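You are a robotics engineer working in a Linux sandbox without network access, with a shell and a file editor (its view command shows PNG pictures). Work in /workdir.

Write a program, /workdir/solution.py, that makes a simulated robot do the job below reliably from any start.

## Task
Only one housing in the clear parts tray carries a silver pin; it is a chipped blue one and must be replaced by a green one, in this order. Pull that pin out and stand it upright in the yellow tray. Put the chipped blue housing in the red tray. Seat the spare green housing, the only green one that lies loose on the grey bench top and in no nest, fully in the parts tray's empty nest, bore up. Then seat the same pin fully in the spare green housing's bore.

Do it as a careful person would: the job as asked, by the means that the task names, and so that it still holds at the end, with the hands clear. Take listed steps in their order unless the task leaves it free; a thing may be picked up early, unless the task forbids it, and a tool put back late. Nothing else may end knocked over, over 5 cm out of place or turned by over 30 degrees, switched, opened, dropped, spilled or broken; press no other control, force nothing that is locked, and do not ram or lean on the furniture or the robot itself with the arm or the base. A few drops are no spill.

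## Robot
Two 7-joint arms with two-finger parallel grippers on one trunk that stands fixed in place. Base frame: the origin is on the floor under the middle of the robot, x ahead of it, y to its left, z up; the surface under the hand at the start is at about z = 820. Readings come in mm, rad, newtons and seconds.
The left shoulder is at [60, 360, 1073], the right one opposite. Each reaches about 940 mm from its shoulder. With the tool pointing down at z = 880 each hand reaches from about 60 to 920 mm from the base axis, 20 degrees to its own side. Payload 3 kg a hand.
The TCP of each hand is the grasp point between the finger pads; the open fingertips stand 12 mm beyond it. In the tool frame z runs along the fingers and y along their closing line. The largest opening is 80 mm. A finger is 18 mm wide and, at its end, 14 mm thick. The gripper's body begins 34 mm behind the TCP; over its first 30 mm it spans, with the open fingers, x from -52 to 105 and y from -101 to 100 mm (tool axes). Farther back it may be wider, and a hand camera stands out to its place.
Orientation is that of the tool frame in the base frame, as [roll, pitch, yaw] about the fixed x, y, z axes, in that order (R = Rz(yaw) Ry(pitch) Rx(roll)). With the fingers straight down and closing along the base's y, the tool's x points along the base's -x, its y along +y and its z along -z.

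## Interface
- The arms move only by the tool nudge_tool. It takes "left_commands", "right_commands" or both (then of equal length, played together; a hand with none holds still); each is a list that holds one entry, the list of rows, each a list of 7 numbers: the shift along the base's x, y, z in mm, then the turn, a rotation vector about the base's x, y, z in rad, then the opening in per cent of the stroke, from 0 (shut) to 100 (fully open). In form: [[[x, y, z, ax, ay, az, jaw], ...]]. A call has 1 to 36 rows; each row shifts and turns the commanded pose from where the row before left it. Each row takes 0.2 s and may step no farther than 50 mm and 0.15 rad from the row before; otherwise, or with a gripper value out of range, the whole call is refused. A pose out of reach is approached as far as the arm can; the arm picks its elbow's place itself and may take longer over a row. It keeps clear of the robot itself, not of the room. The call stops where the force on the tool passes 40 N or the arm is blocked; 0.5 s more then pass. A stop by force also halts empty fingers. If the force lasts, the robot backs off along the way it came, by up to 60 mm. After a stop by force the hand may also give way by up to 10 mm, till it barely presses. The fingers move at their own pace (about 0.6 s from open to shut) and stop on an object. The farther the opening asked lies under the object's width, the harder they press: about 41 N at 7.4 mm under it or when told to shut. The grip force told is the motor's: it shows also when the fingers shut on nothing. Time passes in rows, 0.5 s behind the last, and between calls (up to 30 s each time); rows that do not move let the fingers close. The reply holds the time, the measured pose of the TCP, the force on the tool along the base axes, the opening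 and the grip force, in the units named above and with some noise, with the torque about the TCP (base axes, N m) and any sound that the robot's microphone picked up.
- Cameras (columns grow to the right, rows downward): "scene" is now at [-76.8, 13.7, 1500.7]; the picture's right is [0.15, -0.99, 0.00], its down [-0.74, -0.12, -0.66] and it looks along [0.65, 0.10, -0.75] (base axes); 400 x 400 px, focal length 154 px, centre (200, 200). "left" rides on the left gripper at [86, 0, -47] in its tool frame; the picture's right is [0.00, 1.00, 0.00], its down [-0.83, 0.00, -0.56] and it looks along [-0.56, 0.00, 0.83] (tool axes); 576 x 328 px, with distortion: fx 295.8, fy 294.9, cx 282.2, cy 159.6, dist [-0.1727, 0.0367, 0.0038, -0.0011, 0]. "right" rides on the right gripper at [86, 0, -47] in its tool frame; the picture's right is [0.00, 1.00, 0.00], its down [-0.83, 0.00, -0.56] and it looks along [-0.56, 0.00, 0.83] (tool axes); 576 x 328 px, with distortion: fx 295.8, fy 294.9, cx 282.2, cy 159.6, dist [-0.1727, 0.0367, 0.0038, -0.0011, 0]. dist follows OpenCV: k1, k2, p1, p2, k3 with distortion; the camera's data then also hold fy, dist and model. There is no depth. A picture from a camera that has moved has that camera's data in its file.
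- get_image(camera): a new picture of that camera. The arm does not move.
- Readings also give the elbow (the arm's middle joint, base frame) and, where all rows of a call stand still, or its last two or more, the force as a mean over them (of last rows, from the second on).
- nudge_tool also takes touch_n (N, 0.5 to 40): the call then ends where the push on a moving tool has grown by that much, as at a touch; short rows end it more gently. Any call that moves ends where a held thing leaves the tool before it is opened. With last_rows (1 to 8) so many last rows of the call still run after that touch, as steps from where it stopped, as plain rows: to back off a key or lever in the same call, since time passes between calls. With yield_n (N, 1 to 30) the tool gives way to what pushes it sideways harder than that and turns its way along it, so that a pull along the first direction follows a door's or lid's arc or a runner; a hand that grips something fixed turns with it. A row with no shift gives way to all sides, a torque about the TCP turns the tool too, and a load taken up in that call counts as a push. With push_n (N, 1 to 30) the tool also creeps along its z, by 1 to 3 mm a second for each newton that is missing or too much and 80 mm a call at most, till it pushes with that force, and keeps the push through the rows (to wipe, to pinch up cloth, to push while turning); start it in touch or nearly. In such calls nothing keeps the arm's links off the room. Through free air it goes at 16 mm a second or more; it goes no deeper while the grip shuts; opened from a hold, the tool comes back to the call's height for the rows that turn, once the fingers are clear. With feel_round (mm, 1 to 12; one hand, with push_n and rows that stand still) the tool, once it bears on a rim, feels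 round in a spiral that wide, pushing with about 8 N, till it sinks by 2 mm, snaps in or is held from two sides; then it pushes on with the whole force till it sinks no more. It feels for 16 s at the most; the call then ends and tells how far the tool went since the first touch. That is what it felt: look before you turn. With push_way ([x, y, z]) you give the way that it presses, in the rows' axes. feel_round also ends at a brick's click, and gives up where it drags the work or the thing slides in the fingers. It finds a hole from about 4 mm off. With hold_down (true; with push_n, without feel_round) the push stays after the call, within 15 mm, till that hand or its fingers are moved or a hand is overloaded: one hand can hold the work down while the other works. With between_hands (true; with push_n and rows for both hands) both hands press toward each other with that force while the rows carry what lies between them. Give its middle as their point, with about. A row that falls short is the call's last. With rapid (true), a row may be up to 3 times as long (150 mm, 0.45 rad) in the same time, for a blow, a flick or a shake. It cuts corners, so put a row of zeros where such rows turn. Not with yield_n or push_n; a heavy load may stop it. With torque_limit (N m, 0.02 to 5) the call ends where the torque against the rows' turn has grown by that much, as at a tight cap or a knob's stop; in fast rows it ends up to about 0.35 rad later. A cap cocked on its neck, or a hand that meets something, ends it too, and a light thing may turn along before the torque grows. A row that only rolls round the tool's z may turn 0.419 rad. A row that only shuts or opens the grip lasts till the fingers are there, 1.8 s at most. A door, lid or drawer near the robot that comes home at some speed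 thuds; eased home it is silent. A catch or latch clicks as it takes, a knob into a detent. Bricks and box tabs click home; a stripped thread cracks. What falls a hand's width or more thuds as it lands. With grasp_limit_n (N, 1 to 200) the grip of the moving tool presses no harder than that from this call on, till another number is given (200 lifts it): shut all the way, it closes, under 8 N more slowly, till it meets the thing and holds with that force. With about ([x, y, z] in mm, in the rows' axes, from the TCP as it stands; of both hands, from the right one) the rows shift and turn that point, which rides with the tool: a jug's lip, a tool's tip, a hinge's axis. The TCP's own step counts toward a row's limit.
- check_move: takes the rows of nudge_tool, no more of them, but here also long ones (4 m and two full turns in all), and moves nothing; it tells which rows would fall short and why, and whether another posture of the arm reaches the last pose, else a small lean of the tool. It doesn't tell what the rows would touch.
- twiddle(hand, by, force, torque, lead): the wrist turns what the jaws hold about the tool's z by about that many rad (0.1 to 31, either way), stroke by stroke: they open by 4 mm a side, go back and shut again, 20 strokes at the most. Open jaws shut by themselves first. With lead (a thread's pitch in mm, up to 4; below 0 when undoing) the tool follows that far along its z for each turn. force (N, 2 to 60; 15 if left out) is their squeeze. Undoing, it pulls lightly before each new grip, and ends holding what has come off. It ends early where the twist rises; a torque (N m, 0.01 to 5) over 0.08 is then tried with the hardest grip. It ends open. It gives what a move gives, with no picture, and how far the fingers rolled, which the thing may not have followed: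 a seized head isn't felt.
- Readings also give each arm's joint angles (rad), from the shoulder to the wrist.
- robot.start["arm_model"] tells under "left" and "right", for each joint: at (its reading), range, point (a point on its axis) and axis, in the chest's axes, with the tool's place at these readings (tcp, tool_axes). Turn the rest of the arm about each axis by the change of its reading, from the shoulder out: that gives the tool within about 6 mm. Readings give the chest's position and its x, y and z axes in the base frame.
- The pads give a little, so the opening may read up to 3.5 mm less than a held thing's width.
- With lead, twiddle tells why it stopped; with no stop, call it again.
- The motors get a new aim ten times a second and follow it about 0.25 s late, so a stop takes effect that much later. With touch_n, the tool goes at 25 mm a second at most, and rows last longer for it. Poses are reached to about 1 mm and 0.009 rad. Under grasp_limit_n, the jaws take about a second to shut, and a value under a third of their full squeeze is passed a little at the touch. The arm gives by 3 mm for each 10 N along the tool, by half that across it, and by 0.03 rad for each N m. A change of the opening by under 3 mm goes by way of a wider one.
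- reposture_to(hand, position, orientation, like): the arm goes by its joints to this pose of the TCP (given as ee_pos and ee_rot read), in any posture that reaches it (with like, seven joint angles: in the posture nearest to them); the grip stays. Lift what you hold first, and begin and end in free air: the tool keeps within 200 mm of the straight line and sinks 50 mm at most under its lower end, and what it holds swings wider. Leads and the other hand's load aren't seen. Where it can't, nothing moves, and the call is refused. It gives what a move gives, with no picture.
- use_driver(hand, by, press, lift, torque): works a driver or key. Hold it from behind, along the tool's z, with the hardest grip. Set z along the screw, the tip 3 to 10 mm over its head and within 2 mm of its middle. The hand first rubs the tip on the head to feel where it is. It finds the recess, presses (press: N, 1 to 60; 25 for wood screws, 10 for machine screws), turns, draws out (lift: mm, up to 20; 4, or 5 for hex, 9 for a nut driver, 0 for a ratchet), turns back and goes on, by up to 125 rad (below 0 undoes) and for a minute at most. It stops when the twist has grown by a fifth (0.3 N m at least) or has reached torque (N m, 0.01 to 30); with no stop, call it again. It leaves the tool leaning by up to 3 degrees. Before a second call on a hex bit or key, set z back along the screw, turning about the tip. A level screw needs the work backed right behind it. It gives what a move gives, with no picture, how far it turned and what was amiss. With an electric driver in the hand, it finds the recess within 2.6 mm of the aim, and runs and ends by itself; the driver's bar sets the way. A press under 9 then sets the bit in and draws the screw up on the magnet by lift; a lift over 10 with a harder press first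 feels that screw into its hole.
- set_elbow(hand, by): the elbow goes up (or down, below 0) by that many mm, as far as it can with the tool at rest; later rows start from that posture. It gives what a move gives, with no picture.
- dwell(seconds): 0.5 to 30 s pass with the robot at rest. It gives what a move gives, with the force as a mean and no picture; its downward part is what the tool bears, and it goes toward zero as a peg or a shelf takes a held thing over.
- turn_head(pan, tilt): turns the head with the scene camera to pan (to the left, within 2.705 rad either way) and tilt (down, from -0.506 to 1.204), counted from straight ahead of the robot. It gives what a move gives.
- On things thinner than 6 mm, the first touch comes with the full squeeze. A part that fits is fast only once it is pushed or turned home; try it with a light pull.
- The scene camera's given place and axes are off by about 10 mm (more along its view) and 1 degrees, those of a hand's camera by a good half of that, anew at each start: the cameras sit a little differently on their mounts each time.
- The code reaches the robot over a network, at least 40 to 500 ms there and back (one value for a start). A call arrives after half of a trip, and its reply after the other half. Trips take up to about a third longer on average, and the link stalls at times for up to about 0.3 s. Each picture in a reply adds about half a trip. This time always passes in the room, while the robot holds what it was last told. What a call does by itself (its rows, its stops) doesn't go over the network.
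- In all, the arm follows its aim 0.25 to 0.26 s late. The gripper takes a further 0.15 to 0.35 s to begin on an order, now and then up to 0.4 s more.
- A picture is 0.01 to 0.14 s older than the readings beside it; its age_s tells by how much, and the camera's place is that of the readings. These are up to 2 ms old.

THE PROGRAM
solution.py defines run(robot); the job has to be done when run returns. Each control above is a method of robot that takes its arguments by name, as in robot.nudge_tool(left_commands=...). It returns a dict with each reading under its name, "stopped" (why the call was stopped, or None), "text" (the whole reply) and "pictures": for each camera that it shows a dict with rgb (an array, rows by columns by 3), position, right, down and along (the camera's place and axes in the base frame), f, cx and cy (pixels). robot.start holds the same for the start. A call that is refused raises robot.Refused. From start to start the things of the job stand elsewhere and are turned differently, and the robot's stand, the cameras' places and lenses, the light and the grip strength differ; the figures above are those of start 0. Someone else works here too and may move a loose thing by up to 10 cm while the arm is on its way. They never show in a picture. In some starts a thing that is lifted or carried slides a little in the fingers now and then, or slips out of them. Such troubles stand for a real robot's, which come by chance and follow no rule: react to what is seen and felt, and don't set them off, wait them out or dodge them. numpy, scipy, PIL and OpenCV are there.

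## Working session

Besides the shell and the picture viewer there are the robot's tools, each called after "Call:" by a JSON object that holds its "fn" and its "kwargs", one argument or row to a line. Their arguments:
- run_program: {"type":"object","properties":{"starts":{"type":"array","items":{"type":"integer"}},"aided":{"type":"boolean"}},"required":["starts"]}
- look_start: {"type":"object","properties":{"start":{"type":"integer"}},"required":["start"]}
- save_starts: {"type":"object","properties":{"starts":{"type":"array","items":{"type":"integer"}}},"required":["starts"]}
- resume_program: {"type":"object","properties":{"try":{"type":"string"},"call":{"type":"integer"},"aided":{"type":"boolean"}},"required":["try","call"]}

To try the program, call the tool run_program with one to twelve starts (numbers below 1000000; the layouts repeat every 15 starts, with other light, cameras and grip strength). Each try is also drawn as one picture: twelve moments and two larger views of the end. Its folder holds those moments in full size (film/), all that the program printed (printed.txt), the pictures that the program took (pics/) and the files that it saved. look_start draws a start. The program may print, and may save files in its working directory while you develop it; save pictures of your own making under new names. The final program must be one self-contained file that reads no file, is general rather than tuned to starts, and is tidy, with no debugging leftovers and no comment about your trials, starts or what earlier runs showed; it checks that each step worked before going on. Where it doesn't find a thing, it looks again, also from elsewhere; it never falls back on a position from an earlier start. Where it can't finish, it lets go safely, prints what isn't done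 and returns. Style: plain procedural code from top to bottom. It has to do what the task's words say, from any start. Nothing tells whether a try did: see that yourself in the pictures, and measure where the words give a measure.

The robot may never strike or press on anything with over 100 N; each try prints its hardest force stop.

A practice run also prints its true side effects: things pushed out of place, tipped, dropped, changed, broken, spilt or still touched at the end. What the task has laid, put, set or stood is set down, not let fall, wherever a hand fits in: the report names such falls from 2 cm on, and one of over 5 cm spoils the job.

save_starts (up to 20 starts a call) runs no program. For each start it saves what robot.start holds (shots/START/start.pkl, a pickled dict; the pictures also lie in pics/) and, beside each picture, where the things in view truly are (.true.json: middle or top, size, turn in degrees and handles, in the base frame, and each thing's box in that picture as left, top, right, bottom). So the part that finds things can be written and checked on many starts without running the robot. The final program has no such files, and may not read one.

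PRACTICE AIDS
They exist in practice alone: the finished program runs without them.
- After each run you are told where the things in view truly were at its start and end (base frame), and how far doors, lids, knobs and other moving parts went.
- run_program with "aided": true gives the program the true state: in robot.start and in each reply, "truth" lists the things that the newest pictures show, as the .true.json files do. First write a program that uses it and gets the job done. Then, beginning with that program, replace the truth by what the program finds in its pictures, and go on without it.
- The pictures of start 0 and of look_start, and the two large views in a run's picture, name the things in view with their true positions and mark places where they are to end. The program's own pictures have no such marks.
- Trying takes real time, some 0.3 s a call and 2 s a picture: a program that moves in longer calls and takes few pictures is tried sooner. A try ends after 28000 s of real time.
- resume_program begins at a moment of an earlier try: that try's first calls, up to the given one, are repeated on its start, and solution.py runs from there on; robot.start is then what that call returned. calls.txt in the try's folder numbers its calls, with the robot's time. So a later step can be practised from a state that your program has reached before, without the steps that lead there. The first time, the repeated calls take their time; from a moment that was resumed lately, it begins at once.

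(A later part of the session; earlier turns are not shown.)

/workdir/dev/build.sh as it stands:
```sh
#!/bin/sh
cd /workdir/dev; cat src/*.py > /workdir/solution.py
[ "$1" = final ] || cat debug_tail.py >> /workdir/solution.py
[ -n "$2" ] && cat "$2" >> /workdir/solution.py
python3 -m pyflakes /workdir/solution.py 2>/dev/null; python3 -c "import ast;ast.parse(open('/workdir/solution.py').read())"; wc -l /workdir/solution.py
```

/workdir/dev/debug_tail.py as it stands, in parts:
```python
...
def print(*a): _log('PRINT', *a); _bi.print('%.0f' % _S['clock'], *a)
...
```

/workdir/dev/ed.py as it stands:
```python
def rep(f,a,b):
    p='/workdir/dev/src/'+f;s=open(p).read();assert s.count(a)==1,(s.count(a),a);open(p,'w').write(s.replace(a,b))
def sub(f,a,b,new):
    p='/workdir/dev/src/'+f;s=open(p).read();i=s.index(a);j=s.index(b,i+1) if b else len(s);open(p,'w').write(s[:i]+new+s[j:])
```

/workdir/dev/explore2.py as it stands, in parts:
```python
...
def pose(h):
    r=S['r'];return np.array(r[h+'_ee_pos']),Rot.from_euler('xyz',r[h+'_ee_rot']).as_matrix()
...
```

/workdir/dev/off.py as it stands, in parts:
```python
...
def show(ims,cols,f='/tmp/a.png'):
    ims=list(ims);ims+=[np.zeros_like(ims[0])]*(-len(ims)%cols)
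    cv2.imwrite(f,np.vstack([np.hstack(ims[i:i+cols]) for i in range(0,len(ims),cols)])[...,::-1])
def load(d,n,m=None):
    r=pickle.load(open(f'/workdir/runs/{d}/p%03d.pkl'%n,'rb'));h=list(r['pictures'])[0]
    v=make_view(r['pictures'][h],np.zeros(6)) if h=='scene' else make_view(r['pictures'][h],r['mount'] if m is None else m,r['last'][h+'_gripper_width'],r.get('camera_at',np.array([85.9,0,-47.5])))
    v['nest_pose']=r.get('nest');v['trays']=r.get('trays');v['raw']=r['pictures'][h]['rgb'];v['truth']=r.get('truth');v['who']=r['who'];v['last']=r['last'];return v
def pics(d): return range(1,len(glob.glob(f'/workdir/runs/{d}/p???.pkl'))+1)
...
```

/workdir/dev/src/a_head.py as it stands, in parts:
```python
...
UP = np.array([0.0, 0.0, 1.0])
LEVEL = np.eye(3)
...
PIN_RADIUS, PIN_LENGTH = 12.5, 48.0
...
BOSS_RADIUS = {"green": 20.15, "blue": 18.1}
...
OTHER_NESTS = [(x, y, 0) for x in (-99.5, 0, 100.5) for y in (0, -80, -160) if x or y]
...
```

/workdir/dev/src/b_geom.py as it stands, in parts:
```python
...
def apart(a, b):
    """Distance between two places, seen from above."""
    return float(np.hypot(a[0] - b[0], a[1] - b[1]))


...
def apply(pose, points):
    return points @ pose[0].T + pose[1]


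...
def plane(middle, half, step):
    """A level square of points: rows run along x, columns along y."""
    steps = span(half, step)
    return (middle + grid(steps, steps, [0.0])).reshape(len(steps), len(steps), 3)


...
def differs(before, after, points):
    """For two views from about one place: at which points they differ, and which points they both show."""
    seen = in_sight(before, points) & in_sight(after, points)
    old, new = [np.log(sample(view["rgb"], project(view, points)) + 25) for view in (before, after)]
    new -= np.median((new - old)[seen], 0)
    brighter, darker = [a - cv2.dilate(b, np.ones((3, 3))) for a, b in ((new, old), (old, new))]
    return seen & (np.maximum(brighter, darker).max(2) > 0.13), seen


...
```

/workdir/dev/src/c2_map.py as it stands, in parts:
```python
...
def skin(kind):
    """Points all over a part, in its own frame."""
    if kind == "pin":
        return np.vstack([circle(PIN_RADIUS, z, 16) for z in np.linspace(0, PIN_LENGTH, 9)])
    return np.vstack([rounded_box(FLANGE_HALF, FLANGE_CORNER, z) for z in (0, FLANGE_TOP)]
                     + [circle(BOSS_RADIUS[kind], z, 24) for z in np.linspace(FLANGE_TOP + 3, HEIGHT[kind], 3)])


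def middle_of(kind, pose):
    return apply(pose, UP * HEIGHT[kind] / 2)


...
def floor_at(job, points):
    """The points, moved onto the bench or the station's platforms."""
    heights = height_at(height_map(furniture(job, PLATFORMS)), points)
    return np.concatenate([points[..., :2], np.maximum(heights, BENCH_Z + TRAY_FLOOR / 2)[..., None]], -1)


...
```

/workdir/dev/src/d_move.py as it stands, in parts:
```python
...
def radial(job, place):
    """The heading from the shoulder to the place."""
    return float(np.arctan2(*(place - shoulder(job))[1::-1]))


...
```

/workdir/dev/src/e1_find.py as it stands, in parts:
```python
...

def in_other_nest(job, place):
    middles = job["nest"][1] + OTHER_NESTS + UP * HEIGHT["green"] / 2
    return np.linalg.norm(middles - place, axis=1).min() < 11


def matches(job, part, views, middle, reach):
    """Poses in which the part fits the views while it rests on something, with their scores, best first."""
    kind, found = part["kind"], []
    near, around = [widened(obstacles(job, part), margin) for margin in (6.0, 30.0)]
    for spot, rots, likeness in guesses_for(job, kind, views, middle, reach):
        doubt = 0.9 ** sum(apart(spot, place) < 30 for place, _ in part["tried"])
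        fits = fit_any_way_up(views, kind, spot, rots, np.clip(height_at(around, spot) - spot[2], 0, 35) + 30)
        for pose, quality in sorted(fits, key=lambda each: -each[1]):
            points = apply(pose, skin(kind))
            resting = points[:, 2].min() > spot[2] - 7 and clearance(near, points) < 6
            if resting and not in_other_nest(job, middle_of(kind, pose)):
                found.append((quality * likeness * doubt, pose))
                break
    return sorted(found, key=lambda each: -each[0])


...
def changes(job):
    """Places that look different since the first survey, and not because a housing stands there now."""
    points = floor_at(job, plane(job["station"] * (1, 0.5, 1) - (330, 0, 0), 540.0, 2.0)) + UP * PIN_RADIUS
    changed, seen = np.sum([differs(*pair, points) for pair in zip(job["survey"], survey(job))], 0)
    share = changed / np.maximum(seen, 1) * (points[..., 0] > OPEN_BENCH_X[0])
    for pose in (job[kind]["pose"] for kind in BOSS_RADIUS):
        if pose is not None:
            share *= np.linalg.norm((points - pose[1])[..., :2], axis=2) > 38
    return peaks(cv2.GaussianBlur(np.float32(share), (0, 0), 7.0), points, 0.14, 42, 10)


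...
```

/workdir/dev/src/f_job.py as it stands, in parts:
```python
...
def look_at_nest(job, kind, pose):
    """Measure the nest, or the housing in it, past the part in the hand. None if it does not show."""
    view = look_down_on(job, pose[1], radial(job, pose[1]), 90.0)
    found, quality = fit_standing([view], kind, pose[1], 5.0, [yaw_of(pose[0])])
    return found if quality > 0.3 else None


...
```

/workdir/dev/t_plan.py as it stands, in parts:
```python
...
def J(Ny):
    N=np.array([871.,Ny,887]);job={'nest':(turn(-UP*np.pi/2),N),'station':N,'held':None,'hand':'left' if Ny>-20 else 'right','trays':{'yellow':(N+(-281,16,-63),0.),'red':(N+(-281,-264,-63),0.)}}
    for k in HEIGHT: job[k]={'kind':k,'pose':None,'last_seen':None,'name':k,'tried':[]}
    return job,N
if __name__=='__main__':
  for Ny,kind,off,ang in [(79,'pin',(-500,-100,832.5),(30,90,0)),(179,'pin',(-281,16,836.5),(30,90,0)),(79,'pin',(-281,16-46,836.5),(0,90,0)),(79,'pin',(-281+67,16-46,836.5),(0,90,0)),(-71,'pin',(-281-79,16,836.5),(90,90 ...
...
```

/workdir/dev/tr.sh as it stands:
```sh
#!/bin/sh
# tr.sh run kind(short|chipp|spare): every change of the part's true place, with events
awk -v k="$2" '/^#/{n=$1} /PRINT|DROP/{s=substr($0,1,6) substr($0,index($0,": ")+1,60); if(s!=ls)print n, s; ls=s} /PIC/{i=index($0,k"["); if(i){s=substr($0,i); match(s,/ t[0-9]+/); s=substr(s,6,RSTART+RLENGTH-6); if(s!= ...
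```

Call:
{"fn": "run_program", "kwargs": {
  "starts": [70,73,74,75,76,78],
  "aided": true
}}

```text
start 70: the program ran to its end; ended at 502 s after 269 calls; force stops 0; side effects: none; picture: runs/025_start70/film.png
truly, at the start (base frame, mm): short aluminium pin middle [871.0, 129.0, 911.0], turned -90.0 degrees; hold tray top [590.0, 145.0, 822.0], turned -90.0 degrees; chipped bearing housing middle [871.0, 129.0, 898.0], turned -90.0 degrees; reject tray middle [590.0, -135.0, 837.0], turned -90.0 degrees; spare bearing housing middle [280.0, 219.0, 830.0], turned 127.0 degrees; middle left green nest top [871.0, 129.0, 887.0], turned -90.0 degrees; bore top [280.0, 219.0, 820.0], turned 147.0 degrees; beacon switch middle [555.0, 372.0, 880.0], turned to 90.0 degrees (shut 0.0, open 90.0); recipe dial middle [555.0, 317.0, 880.0], turned to -45.0 degrees (shut -45.0, open 45.0); camera switch middle [555.0, 425.0, 880.0], turned to 90.0 degrees (shut 0.0, open 90.0); inspect button middle [555.0, 262.0, 880.0], slid to -0.0 (shut 0.0, open 4.0); bearing housing middle [772.0, -136.0, 898.0], turned -91.0 degrees; bearing housing middle [772.0, -31.0, 897.0], turned -90.0 degrees; bearing housing middle [772.0, -218.0, 898.0], turned -90.0 degrees; aluminium pin middle [637.0, -249.0, 853.0], turned -90.0 degrees; pass tray middle [590.0, 5.0, 837.0], turned -90.0 degrees
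truly, at the end (base frame, mm): hold tray top [590.0, 145.0, 822.0], turned -90.0 degrees; chipped bearing housing middle [590.0, -136.0, 835.0], turned -128.0 degrees; reject tray middle [590.0, -135.0, 837.0], turned -90.0 degrees; spare bearing housing middle [871.0, 129.0, 897.0], turned -91.0 degrees; middle left green nest top [871.0, 129.0, 887.0], turned -90.0 degrees; bore top [871.0, 129.0, 887.0], turned -71.0 degrees; inspect button middle [555.0, 262.0, 880.0], slid to -0.0 (shut 0.0, open 4.0); recipe dial middle [555.0, 317.0, 880.0], turned to -45.0 degrees (shut -45.0, open 45.0); camera data plug middle [540.0, -483.0, 877.0], turned 90.0 degrees; hold tray middle [590.0, 145.0, 837.0], turned -90.0 degrees; laptop power plug middle [540.0, -397.0, 865.0], turned 90.0 degrees; pass tray middle [590.0, 5.0, 837.0], turned -90.0 degrees; laptop middle [719.0, -717.0, 973.0], turned -122.0 degrees; aluminium pin middle [585.0, -301.0, 853.0], turned -90.0 degrees; aluminium pin middle [533.0, -249.0, 853.0], turned -90.0 degrees; pin block middle [585.0, -275.0, 832.0], turned 0.0 degrees
truly, parts that move: beacon switch turns from 0 (shut) to 90 (open) degrees: 90 at the start, 90 to 90 on the way, 90 at the end; recipe dial turns from -45 (shut) to 45 (open) degrees: -45 at the start, -45 to -45 on the way, -45 at the end; camera switch turns from 0 (shut) to 90 (open) degrees: 90 at the start, 90 to 90 on the way, 90 at the end; inspect button slides from 0 (shut) to 4 (open) mm: -0 at the start, -0 to -0 on the way, -0 at the end
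191 seating the spare housing in the nest: the spare housing slipped out of the fingers
288 seating the pin in the spare housing: the pin slipped out of the fingers
CRASH KeyError('harness: give up, the pin was not found')

start 73: the program ran to its end; ended at 362 s after 198 calls; force stops 0; side effects: none; picture: runs/025_start73/film.png
truly, at the start (base frame, mm): short aluminium pin middle [871.0, 129.0, 911.0], turned -90.0 degrees; hold tray top [590.0, 145.0, 822.0], turned -90.0 degrees; chipped bearing housing middle [871.0, 129.0, 898.0], turned -90.0 degrees; reject tray middle [590.0, -135.0, 837.0], turned -90.0 degrees; spare bearing housing middle [294.0, 43.0, 830.0], turned 138.0 degrees; middle left green nest top [871.0, 129.0, 887.0], turned -90.0 degrees; bore top [294.0, 43.0, 820.0], turned 158.0 degrees; recipe dial middle [555.0, 317.0, 880.0], turned to -45.0 degrees (shut -45.0, open 45.0); inspect button middle [555.0, 262.0, 880.0], slid to -0.0 (shut 0.0, open 4.0); beacon switch middle [555.0, 372.0, 880.0], turned to 90.0 degrees (shut 0.0, open 90.0); camera switch middle [555.0, 425.0, 880.0], turned to 90.0 degrees (shut 0.0, open 90.0); bearing housing middle [772.0, -218.0, 898.0], turned -90.0 degrees; bearing housing middle [772.0, -136.0, 898.0], turned -91.0 degrees; bearing housing middle [772.0, -298.0, 898.0], turned -90.0 degrees; aluminium pin middle [637.0, -249.0, 853.0], turned -90.0 degrees; hold tray middle [590.0, 145.0, 837.0], turned -90.0 degrees
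truly, at the end (base frame, mm): short aluminium pin middle [871.0, 130.0, 911.0], turned -90.0 degrees; hold tray top [590.0, 145.0, 822.0], turned -90.0 degrees; chipped bearing housing middle [590.0, -136.0, 835.0], turned -125.0 degrees; reject tray middle [590.0, -135.0, 837.0], turned -90.0 degrees; spare bearing housing middle [871.0, 129.0, 897.0], turned 90.0 degrees; middle left green nest top [871.0, 129.0, 887.0], turned -90.0 degrees; bore top [871.0, 129.0, 887.0], turned 110.0 degrees; camera data plug middle [540.0, -483.0, 877.0], turned 90.0 degrees; laptop power plug middle [540.0, -397.0, 865.0], turned 90.0 degrees; laptop middle [719.0, -717.0, 973.0], turned -122.0 degrees; aluminium pin middle [585.0, -301.0, 853.0], turned -90.0 degrees; aluminium pin middle [533.0, -249.0, 853.0], turned -90.0 degrees; pin block middle [585.0, -275.0, 832.0], turned 0.0 degrees
truly, parts that move: recipe dial turns from -45 (shut) to 45 (open) degrees: -45 at the start, -45 to -45 on the way, -45 at the end; inspect button slides from 0 (shut) to 4 (open) mm: -0 at the start, -0 to -0 on the way, -0 at the end; beacon switch turns from 0 (shut) to 90 (open) degrees: 90 at the start, 90 to 90 on the way, 90 at the end; camera switch turns from 0 (shut) to 90 (open) degrees: 90 at the start, 90 to 90 on the way, 90 at the end
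178 seating the spare housing in the nest: the spare housing slipped out of the fingers
276 seating the pin in the spare housing: the pin slipped out of the fingers
361 The job is done.

start 74: the program ran to its end; ended at 474 s after 282 calls; force stops 0; side effects: none; picture: runs/025_start74/film.png
truly, at the start (base frame, mm): short aluminium pin middle [871.0, 79.0, 911.0], turned -90.0 degrees; hold tray top [590.0, 95.0, 822.0], turned -90.0 degrees; chipped bearing housing middle [871.0, 79.0, 898.0], turned -90.0 degrees; reject tray middle [590.0, -185.0, 837.0], turned -90.0 degrees; spare bearing housing middle [316.0, 27.0, 830.0], turned -139.0 degrees; middle left green nest top [871.0, 79.0, 887.0], turned -90.0 degrees; bore top [316.0, 27.0, 820.0], turned -119.0 degrees; bearing housing middle [772.0, -186.0, 898.0], turned -91.0 degrees; bearing housing middle [772.0, -268.0, 898.0], turned -90.0 degrees; aluminium pin middle [637.0, -299.0, 853.0], turned -90.0 degrees; bearing housing middle [772.0, -348.0, 898.0], turned -90.0 degrees; bearing housing middle [772.0, -81.0, 897.0], turned -90.0 degrees; aluminium pin middle [533.0, -299.0, 853.0], turned -90.0 degrees; recipe dial middle [555.0, 267.0, 880.0], turned to -45.0 degrees (shut -45.0, open 45.0); aluminium pin middle [585.0, -351.0, 853.0], turned -90.0 degrees; beacon switch middle [555.0, 322.0, 880.0], turned to 90.0 degrees (shut 0.0, open 90.0)
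truly, at the end (base frame, mm): short aluminium pin middle [868.0, 78.0, 911.0], turned -3.0 degrees; hold tray top [586.0, 95.0, 822.0], turned -90.0 degrees; chipped bearing housing middle [589.0, -185.0, 835.0], turned -124.0 degrees; reject tray middle [590.0, -185.0, 837.0], turned -90.0 degrees; spare bearing housing middle [869.0, 78.0, 897.0], turned 90.0 degrees; middle left green nest top [871.0, 79.0, 887.0], turned -90.0 degrees; bore top [869.0, 78.0, 887.0], turned 110.0 degrees; camera data plug middle [540.0, -533.0, 877.0], turned 90.0 degrees; laptop power plug middle [540.0, -447.0, 865.0], turned 90.0 degrees; camera switch middle [555.0, 375.0, 880.0], turned to 90.0 degrees (shut 0.0, open 90.0); beacon switch middle [555.0, 322.0, 880.0], turned to 90.0 degrees (shut 0.0, open 90.0); aluminium pin middle [585.0, -351.0, 853.0], turned -90.0 degrees; aluminium pin middle [533.0, -299.0, 853.0], turned -90.0 degrees; recipe dial middle [555.0, 267.0, 880.0], turned to -45.0 degrees (shut -45.0, open 45.0); pin block middle [585.0, -325.0, 832.0], turned 0.0 degrees; laptop middle [719.0, -767.0, 973.0], turned -122.0 degrees
truly, parts that move: recipe dial turns from -45 (shut) to 45 (open) degrees: -45 at the start, -45 to -45 on the way, -45 at the end; beacon switch turns from 0 (shut) to 90 (open) degrees: 90 at the start, 90 to 90 on the way, 90 at the end; inspect button slides from 0 (shut) to 4 (open) mm: -0 at the start, -0 to -0 on the way, -0 at the end; camera switch turns from 0 (shut) to 90 (open) degrees: 90 at the start, 90 to 90 on the way, 90 at the end
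164 seating the spare housing in the nest: the spare housing slipped out of the fingers
236 seating the pin in the spare housing: the pin slipped out of the fingers
291 seating the pin in the spare housing: the pin slipped out of the fingers
381 seating the pin in the spare housing: the pin is no longer where it was
474 The job is done.

start 75: the program ran to its end; ended at 461 s after 251 calls; force stops 0; side effects: none; picture: runs/025_start75/film.png
truly, at the start (base frame, mm): short aluminium pin middle [871.0, 129.0, 911.0], turned -90.0 degrees; hold tray top [453.0, 167.0, 823.0], turned -88.0 degrees; chipped bearing housing middle [871.0, 129.0, 898.0], turned -90.0 degrees; reject tray middle [590.0, -135.0, 837.0], turned -90.0 degrees; spare bearing housing middle [277.0, 145.0, 830.0], turned -66.0 degrees; middle left green nest top [871.0, 129.0, 887.0], turned -90.0 degrees; bore top [277.0, 145.0, 820.0], turned -46.0 degrees; beacon switch middle [555.0, 372.0, 880.0], turned to 90.0 degrees (shut 0.0, open 90.0); recipe dial middle [555.0, 317.0, 880.0], turned to -45.0 degrees (shut -45.0, open 45.0); camera switch middle [555.0, 425.0, 880.0], turned to 90.0 degrees (shut 0.0, open 90.0); inspect button middle [555.0, 262.0, 880.0], slid to -0.0 (shut 0.0, open 4.0); bearing housing middle [772.0, -136.0, 898.0], turned -91.0 degrees; bearing housing middle [772.0, -31.0, 897.0], turned -90.0 degrees; bearing housing middle [772.0, -218.0, 898.0], turned -90.0 degrees; aluminium pin middle [637.0, -249.0, 853.0], turned -90.0 degrees; bearing housing middle [772.0, 48.0, 897.0], turned -90.0 degrees
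truly, at the end (base frame, mm): short aluminium pin middle [871.0, 130.0, 911.0], turned -70.0 degrees; hold tray top [453.0, 167.0, 823.0], turned -88.0 degrees; chipped bearing housing middle [590.0, -135.0, 835.0], turned -124.0 degrees; reject tray middle [590.0, -135.0, 837.0], turned -90.0 degrees; spare bearing housing middle [870.0, 129.0, 897.0], turned -90.0 degrees; middle left green nest top [871.0, 129.0, 887.0], turned -90.0 degrees; bore top [870.0, 129.0, 887.0], turned -70.0 degrees; camera data plug middle [540.0, -483.0, 877.0], turned 90.0 degrees; laptop power plug middle [540.0, -397.0, 865.0], turned 90.0 degrees; laptop middle [719.0, -717.0, 973.0], turned -122.0 degrees; aluminium pin middle [585.0, -301.0, 853.0], turned -90.0 degrees; aluminium pin middle [533.0, -249.0, 853.0], turned -90.0 degrees; pin block middle [585.0, -275.0, 832.0], turned 0.0 degrees
truly, parts that move: beacon switch turns from 0 (shut) to 90 (open) degrees: 90 at the start, 90 to 90 on the way, 90 at the end; recipe dial turns from -45 (shut) to 45 (open) degrees: -45 at the start, -45 to -45 on the way, -45 at the end; camera switch turns from 0 (shut) to 90 (open) degrees: 90 at the start, 90 to 90 on the way, 90 at the end; inspect button slides from 0 (shut) to 4 (open) mm: -0 at the start, -0 to -0 on the way, -0 at the end
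190 seating the spare housing in the nest: the spare housing slipped out of the fingers
376 seating the pin in the spare housing: the pin slipped out of the fingers
461 The job is done.

start 76: the program ran to its end; ended at 713 s after 342 calls; force stops 0; side effects: short pin on the floor; picture: runs/025_start76/film.png
truly, at the start (base frame, mm): short aluminium pin middle [871.0, 79.0, 911.0], turned -90.0 degrees; hold tray top [590.0, 95.0, 822.0], turned -90.0 degrees; chipped bearing housing middle [871.0, 79.0, 898.0], turned -90.0 degrees; reject tray middle [590.0, -185.0, 837.0], turned -90.0 degrees; spare bearing housing middle [350.0, 176.0, 830.0], turned -42.0 degrees; middle left green nest top [871.0, 79.0, 887.0], turned -90.0 degrees; bore top [350.0, 176.0, 820.0], turned -22.0 degrees; recipe dial middle [555.0, 267.0, 880.0], turned to -45.0 degrees (shut -45.0, open 45.0); beacon switch middle [555.0, 322.0, 880.0], turned to 90.0 degrees (shut 0.0, open 90.0); inspect button middle [555.0, 212.0, 880.0], slid to -0.0 (shut 0.0, open 4.0); camera switch middle [555.0, 375.0, 880.0], turned to 90.0 degrees (shut 0.0, open 90.0); aluminium pin middle [533.0, -299.0, 853.0], turned -90.0 degrees; aluminium pin middle [637.0, -299.0, 853.0], turned -90.0 degrees; bearing housing middle [772.0, -186.0, 898.0], turned -91.0 degrees; aluminium pin middle [585.0, -351.0, 853.0], turned -90.0 degrees; bearing housing middle [772.0, -268.0, 898.0], turned -90.0 degrees
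truly, at the end (base frame, mm): hold tray top [590.0, 95.0, 822.0], turned -90.0 degrees; chipped bearing housing middle [380.0, -174.0, 831.0], turned -129.0 degrees; reject tray middle [590.0, -185.0, 837.0], turned -90.0 degrees; spare bearing housing middle [873.0, 78.0, 897.0], turned 90.0 degrees; middle left green nest top [871.0, 79.0, 887.0], turned -90.0 degrees; bore top [873.0, 78.0, 887.0], turned 110.0 degrees; camera data plug middle [540.0, -533.0, 877.0], turned 90.0 degrees; laptop power plug middle [540.0, -447.0, 865.0], turned 90.0 degrees; aluminium pin middle [533.0, -299.0, 853.0], turned -90.0 degrees; pass tray middle [590.0, -45.0, 837.0], turned -90.0 degrees; pin block middle [585.0, -325.0, 832.0], turned 0.0 degrees; aluminium pin middle [585.0, -351.0, 853.0], turned -90.0 degrees; hold tray middle [590.0, 95.0, 837.0], turned -90.0 degrees; aluminium pin middle [637.0, -299.0, 853.0], turned -90.0 degrees; laptop middle [719.0, -767.0, 973.0], turned -122.0 degrees; inspect button middle [555.0, 212.0, 880.0], slid to -0.0 (shut 0.0, open 4.0)
truly, parts that move: recipe dial turns from -45 (shut) to 45 (open) degrees: -45 at the start, -45 to -45 on the way, -45 at the end; beacon switch turns from 0 (shut) to 90 (open) degrees: 90 at the start, 90 to 90 on the way, 90 at the end; inspect button slides from 0 (shut) to 4 (open) mm: -0 at the start, -0 to -0 on the way, -0 at the end; camera switch turns from 0 (shut) to 90 (open) degrees: 90 at the start, 90 to 90 on the way, 90 at the end
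188 seating the spare housing in the nest: the spare housing slipped out of the fingers
269 seating the pin in the spare housing: the pin slipped out of the fingers
404 seating the pin in the spare housing: the fingers did not shut on the pin
CRASH KeyError('harness: give up, the pin was not found')

start 78: the program ran to its end; ended at 381 s after 216 calls; force stops 0; side effects: none; picture: runs/025_start78/film.png
truly, at the start (base frame, mm): short aluminium pin middle [871.0, -71.0, 911.0], turned -90.0 degrees; hold tray top [400.0, 3.0, 822.0], turned -164.0 degrees; chipped bearing housing middle [871.0, -71.0, 898.0], turned -90.0 degrees; reject tray middle [590.0, -335.0, 837.0], turned -90.0 degrees; spare bearing housing middle [350.0, -228.0, 830.0], turned -118.0 degrees; middle left green nest top [871.0, -71.0, 887.0], turned -90.0 degrees; bore top [350.0, -228.0, 820.0], turned -98.0 degrees; hold tray middle [400.0, 3.0, 837.0], turned -164.0 degrees; inspect button middle [555.0, 62.0, 880.0], slid to -0.0 (shut 0.0, open 4.0); recipe dial middle [555.0, 117.0, 880.0], turned to -45.0 degrees (shut -45.0, open 45.0); aluminium pin middle [533.0, -449.0, 853.0], turned -90.0 degrees; beacon switch middle [555.0, 172.0, 880.0], turned to 90.0 degrees (shut 0.0, open 90.0); aluminium pin middle [637.0, -449.0, 853.0], turned -90.0 degrees; aluminium pin middle [585.0, -501.0, 853.0], turned -90.0 degrees; camera switch middle [555.0, 225.0, 880.0], turned to 90.0 degrees (shut 0.0, open 90.0); pin block middle [585.0, -475.0, 832.0], turned 0.0 degrees
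truly, at the end (base frame, mm): short aluminium pin middle [872.0, -71.0, 911.0], turned -89.0 degrees; hold tray top [400.0, 3.0, 822.0], turned -164.0 degrees; chipped bearing housing middle [590.0, -335.0, 835.0], turned -160.0 degrees; reject tray middle [590.0, -335.0, 837.0], turned -90.0 degrees; spare bearing housing middle [872.0, -71.0, 897.0], turned 90.0 degrees; middle left green nest top [871.0, -71.0, 887.0], turned -90.0 degrees; bore top [872.0, -71.0, 887.0], turned 110.0 degrees; laptop power plug middle [540.0, -597.0, 865.0], turned 90.0 degrees; aluminium pin middle [533.0, -449.0, 853.0], turned -90.0 degrees; camera data plug middle [540.0, -683.0, 877.0], turned 90.0 degrees; aluminium pin middle [585.0, -501.0, 853.0], turned -90.0 degrees; pin block middle [585.0, -475.0, 832.0], turned 0.0 degrees; aluminium pin middle [637.0, -449.0, 853.0], turned -90.0 degrees; camera switch middle [555.0, 225.0, 880.0], turned to 90.0 degrees (shut 0.0, open 90.0); bearing housing middle [772.0, -498.0, 898.0], turned -90.0 degrees
truly, parts that move: inspect button slides from 0 (shut) to 4 (open) mm: -0 at the start, -0 to -0 on the way, -0 at the end; recipe dial turns from -45 (shut) to 45 (open) degrees: -45 at the start, -45 to -45 on the way, -45 at the end; beacon switch turns from 0 (shut) to 90 (open) degrees: 90 at the start, 90 to 90 on the way, 90 at the end; camera switch turns from 0 (shut) to 90 (open) degrees: 90 at the start, 90 to 90 on the way, 90 at the end
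167 seating the spare housing in the nest: the spare housing slipped out of the fingers
303 seating the pin in the spare housing: the pin slipped out of the fingers
381 The job is done.
```

```bash
cd /workdir/dev; for s in 70 76; do grep -A3 "DROP pin" /workdir/runs/025_start$s/log.txt | grep -v "^DROP" | head -1 | cut -c1-110; ./tr.sh 025_start$s short | tail -6; done; ./tr.sh 025_start76 chipp | tail -4; grep -E "matches|changes \[|PRINT|shut_on" /workdir/runs/025_start76/log.txt | tail -24 | cut -c1-150; for r in 022_start5[5-9] 022_start60 024_start{67,68,69,71,72} 025_start{70,73,74,75,76,78}; do for d in /workdir/runs/$r; do awk '/DROP pin/{f=1;next} f==1&&/^#[0-9]+ [0-9]/{match($0,/\[[^]]*\]/); p=substr($0,RSTART,RLENGTH); f=2} f==2&&/PIC/{match($0,/short\[[^]]*\] y[-0-9.]+ t[0-9]+/); if(RSTART){print FILENAME, p, substr($0,RSTART,RLENGTH); f=0}}' $d/log.txt | sed 's/.*runs.//;s/.log.txt//'; done; done
```

```text
#151 283.0 seat_pin_in_green>look_at_nest>look_down_on l 15 [826.9 141.2 975.4] miss [-0.3 -0.3 -1.4] h-15.7 l
#41 p16 let_go [590, 145, 848] y-124.0 t0
#87 DROP gDROP green
#92 PRINT  the spare housing slipped out of the fingers
#150 DROP pDROP pin
#154 PRINT  the pin slipped out of the fingers
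#156 p50 look_down_on [827, 165, 902] y38.0 t90
#149 264.2 seat_pin_in_green>look_at_nest>look_down_on l 14 [828.2  94.2 974.7] miss [ 0.3 -0.2 -1.5] h-19.0 l
#92 DROP gDROP green
#97 PRINT  the spare housing slipped out of the fingers
#148 DROP pDROP pin
#152 PRINT  the pin slipped out of the fingers
#154 p50 look_down_on [1104, 464, 13] y70.0 t90
#210 PRINT  the fingers did not shut on the pin
#152 PRINT  the pin slipped out of the fingers
#198 p66 look_down_on [380, -175, 831] y-129.0 t0
#210 PRINT  the fingers did not shut on the pin
#212 p70 look_down_on [380, -174, 831] y-129.0 t0
        matches pin []
        matches pin []
        matches pin []
        matches pin []
        matches pin []
        matches pin ['0.11 [ 370.  -184.   831.2] t95', '0.09 [ 369.8 -180.8  849.1] t21']
        matches pin ['0.10 [ 370.  -184.4  829.7] t95']
        matches pin ['0.26 [873.   99.6 899. ] t90', '0.25 [884.6  77.1 900. ] t95', '0.23 [870.7  72.5 925.5] t23']
        matches pin ['0.20 [858.   78.7 898.9] t94', '0.19 [870.5  72.9 924.3] t24', '0.16 [870.2 100.2 897.2] t91']
        matches pin ['0.15 [ 388.5 -163.7  831.1] t86', '0.11 [ 370.7 -188.   828.9] t94']
        matches pin ['0.09 [ 370.5 -187.8  829.8] t92']
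        matches pin []
        matches pin ['0.23 [ 386.4 -171.8  845.7] t22', '0.15 [ 390.5 -160.7  829.3] t90', '0.12 [ 391.6 -178.   831.3] t81']
        matches pin ['0.17 [ 382.7 -170.8  851.6] t21', '0.16 [ 391.9 -159.6  829.5] t91', '0.10 [ 391.  -175.7  833.1] t89']
        matches pin []
        matches pin ['0.20 [ 379.5 -173.5  846.4] t21', '0.14 [ 385.6 -183.7  834.6] t100']
        matches pin ['0.23 [ 380.4 -176.   848.9] t22', '0.14 [ 385.7 -183.7  835.1] t101']
        matches pin []
        matches pin []
        matches pin []
        matches pin ['0.12 [ 373.8 -184.   828.7] t91']
        matches pin ['0.20 [ 384.5 -173.6  851.9] t21', '0.12 [ 392.7 -176.5  841.3] t123']
        matches pin ['0.14 [ 372.1 -180.3  844.6] t25']
        matches pin ['0.15 [ 376.7 -173.1  851.2] t21']
022_start55 [615.8 182.5 908.4] short[634, 176, 848] y-113.0 t0
022_start55 [828.2 141.  977. ] short[856, 789, 13] y-144.0 t90
022_start56 [552.7 244.2 913.8] short[577, 192, 837] y-172.0 t90
022_start56 [741.2 193.  964.2] short[526, 180, 837] y62.0 t90
022_start57 [650.8 225.8 912. ] short[611, 220, 837] y135.0 t90
022_start57 [720.5 192.2 945.7] short[638, 216, 837] y102.0 t90
022_start58 [686.3 153.3 929.3] short[693, 165, 844] y48.0 t0
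022_start58 [804.8 140.4 962.4] short[744, 325, 893] y-73.0 t90
022_start59 [803.5  84.8 961.5] short[871, 78, 911] y-82.0 t0
022_start59 [677.6  94.2 928. ] short[652, 93, 848] y-105.0 t0
022_start60 [700.8 101.1 945.3] short[727, 104, 914] y-74.0 t0
022_start60 [700.5 112.1 944. ] short[662, 132, 833] y-141.0 t90
024_start67 [806.4 142.3 961.1] short[824, 153, 903] y-66.0 t90
024_start68 [740.3 189.3 962. ] short[727, 190, 914] y-109.0 t0
024_start69 [763.6  46.9 961.7] short[730, 46, 914] y-102.0 t0
024_start71 [721.9 194.7 947.5] short[695, 197, 844] y-125.0 t0
024_start72 [761.9 191.5 961.1] short[728, 191, 914] y-106.0 t0
025_start70 [826.9 141.2 975.4] short[827, 165, 902] y38.0 t90
025_start73 [590.4 146.1 909.3] short[591, 146, 848] y-124.0 t0
025_start74 [761.5  93.2 963.4] short[702, 91, 844] y-6.0 t180
025_start75 [805.5 137.2 959.8] short[785, 141, 931] y-71.0 t0
025_start76 [828.2  94.2 974.7] short[1104, 464, 13] y70.0 t90
025_start78 [828.6 -85.7 976.5] short[812, -88, 914] y-89.0 t0
```

```bash
cd /workdir/dev; sed -n '/DROP pin/,$p' /workdir/runs/025_start70/log.txt | grep -E "matches|changes \[" | cut -c1-330 | sed 's/array//g' | head -24; python3 - <<'E'
from off import *
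d='025_start70'
show([cv2.resize(load(d,n)['raw'],None,fx=1.3,fy=1.3) for n in (7,50)],2)
print([load(d,n)['who'] for n in (7,50)])
E
```

```text
        changes [([319.1, 338. , 834.5]), ([301.1, 376. , 834.5]), ([281.1, 212. , 834.5]), ([333.1, 298. , 834.5]), ([323.1, 412. , 834.5]), ([361.1, 334. , 834.5]), ([343.1, 374. , 834.5]), ([261.1, 390. , 834.5]), ([277.1, 340. , 834.5]), ([291.1, 300. , 834.5])]
        matches pin []
        matches pin []
        matches pin []
        matches pin []
        matches pin []
        matches pin []
        matches pin []
        matches pin []
        matches pin []
        matches pin []
        matches pin ['0.27 [872.2 149.  901.5] t88', '0.24 [868.4 122.6 926.9] t23', '0.24 [883.2 126.8 906.8] t107']
        matches pin ['0.22 [883.5 128.6 898. ] t88', '0.18 [868.1 122.7 925.3] t22', '0.08 [891.7 120.4 920. ] t90']
        matches pin []
        matches pin []
        matches pin ['0.06 [223.8 181.3 843. ] t24']
        matches pin []
        matches pin []
        matches pin []
        matches pin []
        matches pin []
        matches pin ['0.08 [213.1 350.9 840.3] t99', '0.08 [250.8 440.  841.5] t109', '0.07 [213.5 432.8 842.4] t73']
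        matches pin []
        matches pin ['0.08 [217.8 278.6 848.4] t1', '0.04 [213.4 285.5 833. ] t76']
['find_pinned_housing>survey>look_down_on', 'locate>pin_leads>changes>survey>look_down_on']
```

View /tmp/a.png

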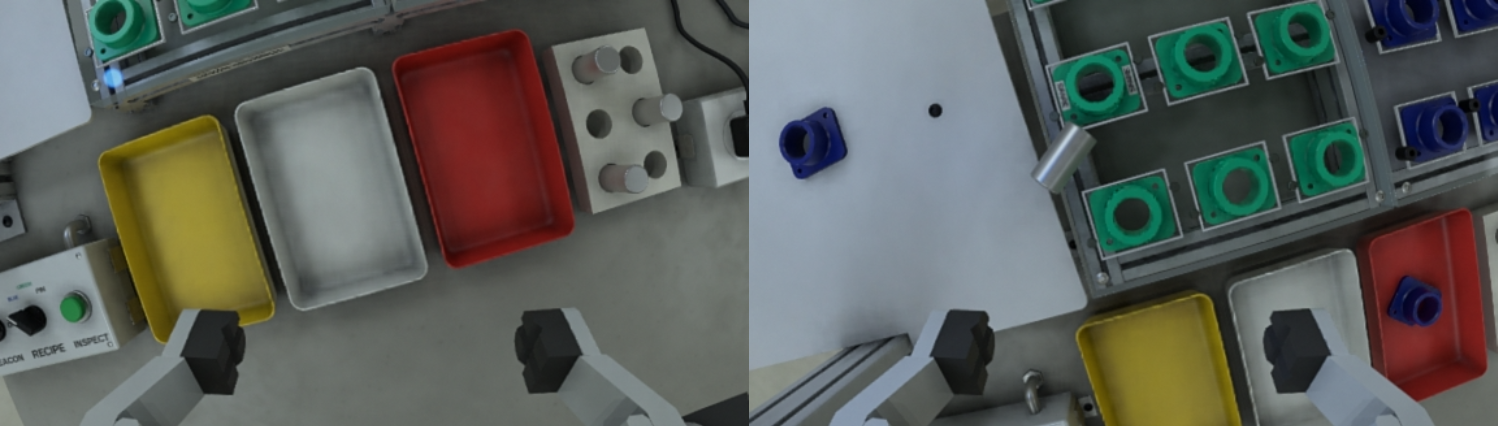

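```bash
cd /workdir/dev; python3 - <<'E'
from t_plan import *
d='025_start70'
job,N=J(129)
A=[load(d,n) for n in range(5,11)];B=[load(d,n) for n in range(50,56)]
print([a['who'][-40:] for a in A[:1]+A[-1:]+B[-1:]])
points = floor_at(job, plane(job["station"] * (1, 0.5, 1) - (330, 0, 0), 540.0, 2.0)) + UP * PIN_RADIUS
res=[differs(a,b,points) for a,b in zip(A,B)]
print([int(c.sum()) for c,s in res],[np.round(a['position']-b['position'],1) for a,b in zip(A,B)])
k=int(np.argmax([c.sum() for c,s in res]))
changed, seen = np.sum(res,0);share=changed/np.maximum(seen,1)
im=np.dstack([share*255,share*255,np.minimum(seen,3)*60]).astype(np.uint8)[::-1,::-1]
show([cv2.resize(A[k]['raw'],(480,273)),cv2.resize(B[k]['raw'],(480,273)),np.pad(cv2.resize(im,(273,273)),((0,0),(0,207),(0,0)))],3)
E
```

```text
['find_pinned_housing>survey>look_down_on', 'find_pinned_housing>survey>look_down_on', 'te>pin_leads>changes>survey>look_down_on']
[2271, 3084, 1283, 941, 3451, 1902] [array([ 0.6,  2.1, -0.7]), array([-0.9, -1.2,  0.6]), array([ 3.8, -0.4,  1.9]), array([-2.8,  1.3, -3.1]), array([-3.2, -3.7, -0.9]), array([1.9, 1.4, 3.6])]
```

View /tmp/a.png

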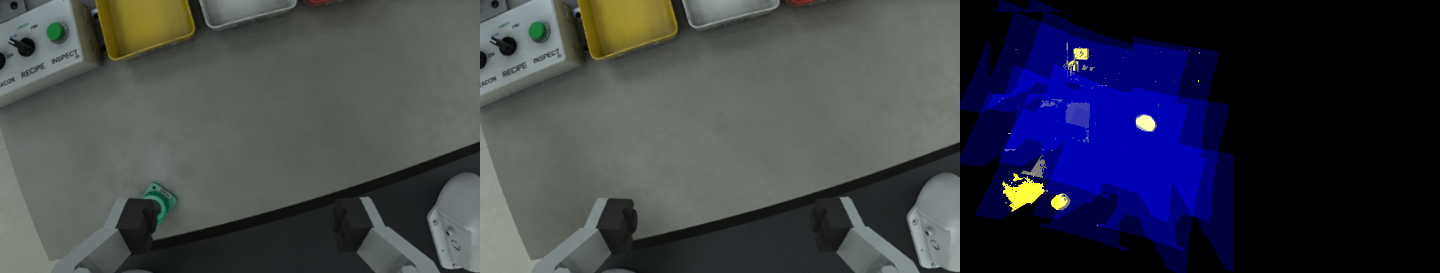

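```bash
cd /workdir/dev; cp src/b_geom.py /tmp/b_old.py; PYTHONPATH=. python3 - <<'E'
from ed import *
rep('b_geom.py','''    new -= np.median((new - old)[seen], 0)
''','''    new -= np.median((new - old)[seen], 0)
    # Broad changes come from light and shadow.
    new -= cv2.medianBlur(np.uint8(np.clip(128 + 200 * (new - old) * seen[..., None], 0, 255)), 49) / 200 - 0.64
''')
E
cat > t_chg.py <<'E'
from t_plan import *
import off
from multiprocessing import Pool
old={};exec(open('/workdir/dev/src/a_head.py').read()+open('/tmp/b_old.py').read(),old)
def one(d):
    who={n:pickle.load(open(f'/workdir/runs/{d}/p%03d.pkl'%n,'rb'))['who'] for n in pics(d)}
    first=[n for n in who if 'pinned_housing>survey' in who[n]][-6:];later=[n for n in who if 'changes>survey' in who[n]]
    if len(first)<6:return ''
    A=[load(d,n) for n in first];out=[];lastt=None
    for k in range(0,len(later)-5,6):
        B=[load(d,n) for n in later[k:k+6]];job,N=J(A[0]['nest_pose'][1][1]);job['nest']=A[0]['nest_pose'];job['station']=job['nest'][1];job['survey']=A
        off.survey=lambda j:B
        T={t['name'][:5]:t for t in B[-1]['truth'] or []}
        if 'short' not in T:continue
        c=np.array(T['short']['centre']);kind='pin'
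        if c[2]>840 and c[2]<850 and T['short']['tilt']<3 and apart(c,B[0]['trays']['yellow'][0])<8 and 'spare' in T: c=np.array(T['spare']['centre']);kind='green'
        if c[2]<800 or (lastt is not None and apart(c,lastt)<2):continue
        lastt=c
        for kk,nm in (('green','spare'),('blue','chipp')):
            if nm in T and kk!=kind: job[kk]['pose']=(LEVEL,np.array(T[nm]['centre'])-UP*10)
        o='%s %s'%(kind,c.round())
        for f in (old['differs'],NEW):
            off.differs=f;ch=off.changes(job);ds=[apart(c,s) for s in ch]
            o+=' | n%d rank%s d%.0f'%(len(ch),np.argmin(ds) if ds else '-',min(ds,default=999))
        out.append(d[:3]+d[-3:]+' '+o)
    return '\n'.join(out)
NEW=differs
if __name__=='__main__':
    with Pool(4) as p:
        for s in p.imap(one,[x.split('/')[-1] for x in sorted(glob.glob('/workdir/runs/02[1245]_*'))]):
            if s:print(s)
E
nproc; time python3 t_chg.py
```

```text
2
021t49 pin [639. 106. 836.] | n10 rank0 d2 | n10 rank0 d5
021t49 pin [539. 168. 837.] | n10 rank0 d5 | n10 rank0 d5
021t50 pin [694.  64. 833.] | n1 rank0 d7 | n1 rank0 d5
021t50 pin [ 457. -101.  833.] | n4 rank0 d9 | n3 rank0 d6
021t52 pin [654. 156. 837.] | n6 rank0 d4 | n3 rank0 d4
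021t52 pin [703.  98. 833.] | n10 rank2 d3 | n7 rank1 d3
021t53 pin [563. 210. 837.] | n10 rank0 d3 | n6 rank0 d5
021t53 pin [448. 103. 833.] | n3 rank0 d15 | n2 rank0 d14
021t54 pin [652.  70. 837.] | n6 rank0 d4 | n5 rank0 d2
021t54 pin [429. -76. 833.] | n4 rank0 d11 | n1 rank0 d7
022t55 pin [634. 176. 848.] | n7 rank0 d8 | n5 rank0 d3
022t56 pin [577. 192. 837.] | n8 rank0 d7 | n6 rank0 d9
022t56 pin [526. 180. 837.] | n10 rank1 d7 | n9 rank1 d9
022t57 pin [611. 220. 837.] | n10 rank0 d5 | n5 rank0 d4
022t57 pin [638. 216. 837.] | n10 rank1 d5 | n9 rank1 d5
022t58 pin [693. 165. 844.] | n10 rank2 d19 | n10 rank1 d19
022t58 pin [744. 325. 893.] | n10 rank7 d16 | n10 rank6 d18
022t59 pin [871.  78. 911.] | n0 rank- d999 | n0 rank- d999
022t59 pin [652.  93. 848.] | n10 rank1 d8 | n10 rank1 d6
022t60 pin [727. 104. 914.] | n3 rank0 d1 | n3 rank0 d1
022t60 pin [662. 132. 833.] | n8 rank1 d10 | n6 rank1 d7
022t60 pin [663. 128. 833.] | n10 rank1 d11 | n7 rank1 d7
024t67 green [816. 126. 908.] | n10 rank2 d7 | n10 rank2 d9
024t67 pin [824. 153. 903.] | n10 rank2 d3 | n6 rank1 d3
024t68 pin [568. 194. 848.] | n10 rank4 d12 | n10 rank5 d9
024t68 green [871. 179. 897.] | n10 rank7 d4 | n10 rank5 d4
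024t68 pin [727. 190. 914.] | n10 rank7 d4 | n10 rank7 d8
024t69 green [739.  29. 910.] | n10 rank2 d4 | n10 rank2 d4
024t69 pin [730.  46. 914.] | n7 rank1 d4 | n7 rank1 d1
024t70 green [702. 133. 842.] | n10 rank3 d5 | n10 rank3 d3
024t71 green [703. 157. 842.] | n10 rank4 d6 | n10 rank3 d4
024t71 pin [695. 197. 844.] | n10 rank2 d17 | n10 rank2 d16
024t72 green [813. 174. 909.] | n10 rank2 d6 | n10 rank2 d6
024t72 pin [728. 191. 914.] | n10 rank2 d1 | n8 rank1 d2
025t70 green [726. 119. 901.] | n10 rank2 d10 | n10 rank2 d10
025t70 pin [827. 165. 902.] | n10 rank5 d496 | n7 rank1 d4
025t73 green [761. 125. 917.] | n10 rank3 d8 | n10 rank3 d8
025t73 green [871. 129. 897.] | n10 rank2 d5 | n10 rank1 d5
025t74 green [760.  77. 917.] | n10 rank3 d9 | n10 rank3 d9
025t74 green [871.  79. 897.] | n10 rank2 d4 | n10 rank1 d4
025t74 pin [702.  91. 844.] | n10 rank1 d14 | n10 rank1 d10
025t74 pin [434. -44. 844.] | n10 rank1 d6 | n10 rank1 d4
025t75 green [609. 134. 830.] | n10 rank0 d4 | n10 rank0 d6
025t75 pin [785. 141. 931.] | n7 rank1 d4 | n6 rank1 d4
025t76 green [826.  91. 900.] | n10 rank2 d14 | n10 rank1 d16
025t78 green [ 771. -106.  912.] | n10 rank3 d8 | n10 rank3 d8
025t78 pin [812. -88. 914.] | n7 rank1 d1 | n7 rank1 d1
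real	2m23.295s
user	4m25.625s
sys	0m3.305s
```

```bash
cd /workdir/dev; PYTHONPATH=. python3 - <<'E'
from ed import *
sub('e1_find.py','def in_other_nest(','def matches(','''def runs_into_a_housing(job, kind, pose):
    """Whether a part in this pose would pass through one of the other housings."""
    middle, lowest = middle_of(kind, pose), apply(pose, skin(kind))[:, 2].min()
    feet = [job[other]["pose"][1] for other in BOSS_RADIUS if other != kind and job[other]["pose"] is not None]
    in_bore = 5.0 if kind == "pin" and abs(pose[0][2, 2]) > 0.995 else 0.0
    return any(in_bore <= apart(middle, foot) < (27 if kind == "pin" else 18) and lowest < foot[2] + 14
               for foot in feet + list(job["nest"][1] + OTHER_NESTS))


''')
rep('e1_find.py','in_other_nest(job, middle_of(kind, pose))','runs_into_a_housing(job, kind, pose)')
rep('e1_find.py','points, 0.14, 42, 10)','points, 0.14, 42, 14)')
rep('f_job.py','radial(job, pose[1]), 90.0)','radial(job, pose[1]), 74.0)')
E
sed -n '/DROP pin/,$p' /workdir/runs/022_start59/log.txt | grep -E "matches" | head -3 | cut -c1-150; grep -h -A1 "PIC.*look_at_nest" /workdir/runs/02[45]_*/log.txt | grep fit | awk '{print $2, $NF}' | sort | tr '\n' ' '; sed -n '/^def matches/,/^def places_to/p' src/e1_find.py
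```

```text
        matches pin ['0.59 [870.7  76.8 911. ] t2', '0.38 [919.   91.  903.1] t88', '0.34 [918.5 100.8 916.1] t88']
        matches green ['0.72 [315.9  26.4 830.2] t0']
        matches green ['0.72 [315.8  26.5 829.6] t0']
green 0.69 green 0.69 green 0.71 green 0.72 green 0.72 green 0.72 green 0.73 green 0.74 green 0.76 nest 0.97 nest 0.99 nest 0.99 nest 1.00 nest 1.00 nest 1.00 nest 1.00 nest 1.00 nest 1.00 nest 1.00 nest 1.00 def matches(job, part, views, middle, reach):
    """Poses in which the part fits the views while it rests on something, with their scores, best first."""
    kind, found = part["kind"], []
    near, around = [widened(obstacles(job, part), margin) for margin in (6.0, 30.0)]
    for spot, rots, likeness in guesses_for(job, kind, views, middle, reach):
        doubt = 0.9 ** sum(apart(spot, place) < 30 for place, _ in part["tried"])
        fits = fit_any_way_up(views, kind, spot, rots, np.clip(height_at(around, spot) - spot[2], 0, 35) + 30)
        for pose, quality in sorted(fits, key=lambda each: -each[1]):
            points = apply(pose, skin(kind))
            resting = points[:, 2].min() > spot[2] - 7 and clearance(near, points) < 6
            if resting and not runs_into_a_housing(job, kind, pose):
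                found.append((quality * likeness * doubt, pose))
                break
    return sorted(found, key=lambda each: -each[0])


def look_closely(job, part, place, reach=60.0):
    """The score and pose of the part if it lies within reach of the place, else a score of 0.

    A weak match gets a second pair of views, from another side.
    """
    views = []
    for turned in (0.0, 0.8):
        views += look_from_two_sides(job, floor_at(job, place), 125.0, turned)
        for colour, tray in job["trays"].items():
            if tray and apart(place, tray[0]) < 150:
                measure_tray(job, colour, views)
        found = next(iter(matches(job, part, views, place, reach)), (0.0, None))
        if not FAINT / 2 < found[0] < SURE:
            break
    return found if found[0] > FAINT else (0.0, None)


def changes(job):
    """Places that look different since the first survey, and not because a housing stands there now."""
    points = floor_at(job, plane(job["station"] * (1, 0.5, 1) - (330, 0, 0), 540.0, 2.0)) + UP * PIN_RADIUS
    changed, seen = np.sum([differs(*pair, points) for pair in zip(job["survey"], survey(job))], 0)
    share = changed / np.maximum(seen, 1) * (points[..., 0] > OPEN_BENCH_X[0])
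    for pose in (job[kind]["pose"] for kind in BOSS_RADIUS):
        if pose is not None:
            share *= np.linalg.norm((points - pose[1])[..., :2], axis=2) > 38
    return peaks(cv2.GaussianBlur(np.float32(share), (0, 0), 7.0), points, 0.14, 42, 14)


def places_to_search(job, part):
```

```bash
cd /workdir/dev; ./build.sh final; awk 'length>120{print FILENAME": "FNR}' /workdir/solution.py; python3 - <<'E'
import ast,re
s=open('/workdir/solution.py').read();t=ast.parse(s)
names=[n.name for n in t.body if isinstance(n,ast.FunctionDef)]+[x.id for n in t.body if isinstance(n,ast.Assign) for tg in n.targets for x in ast.walk(tg) if isinstance(x,ast.Name)]
print([n for n in names if len(re.findall(r'\b'+n+r'\b',s))<2])
E
cp -r src src_v4
```

```text
1539 /workdir/solution.py
['LEVEL']
```

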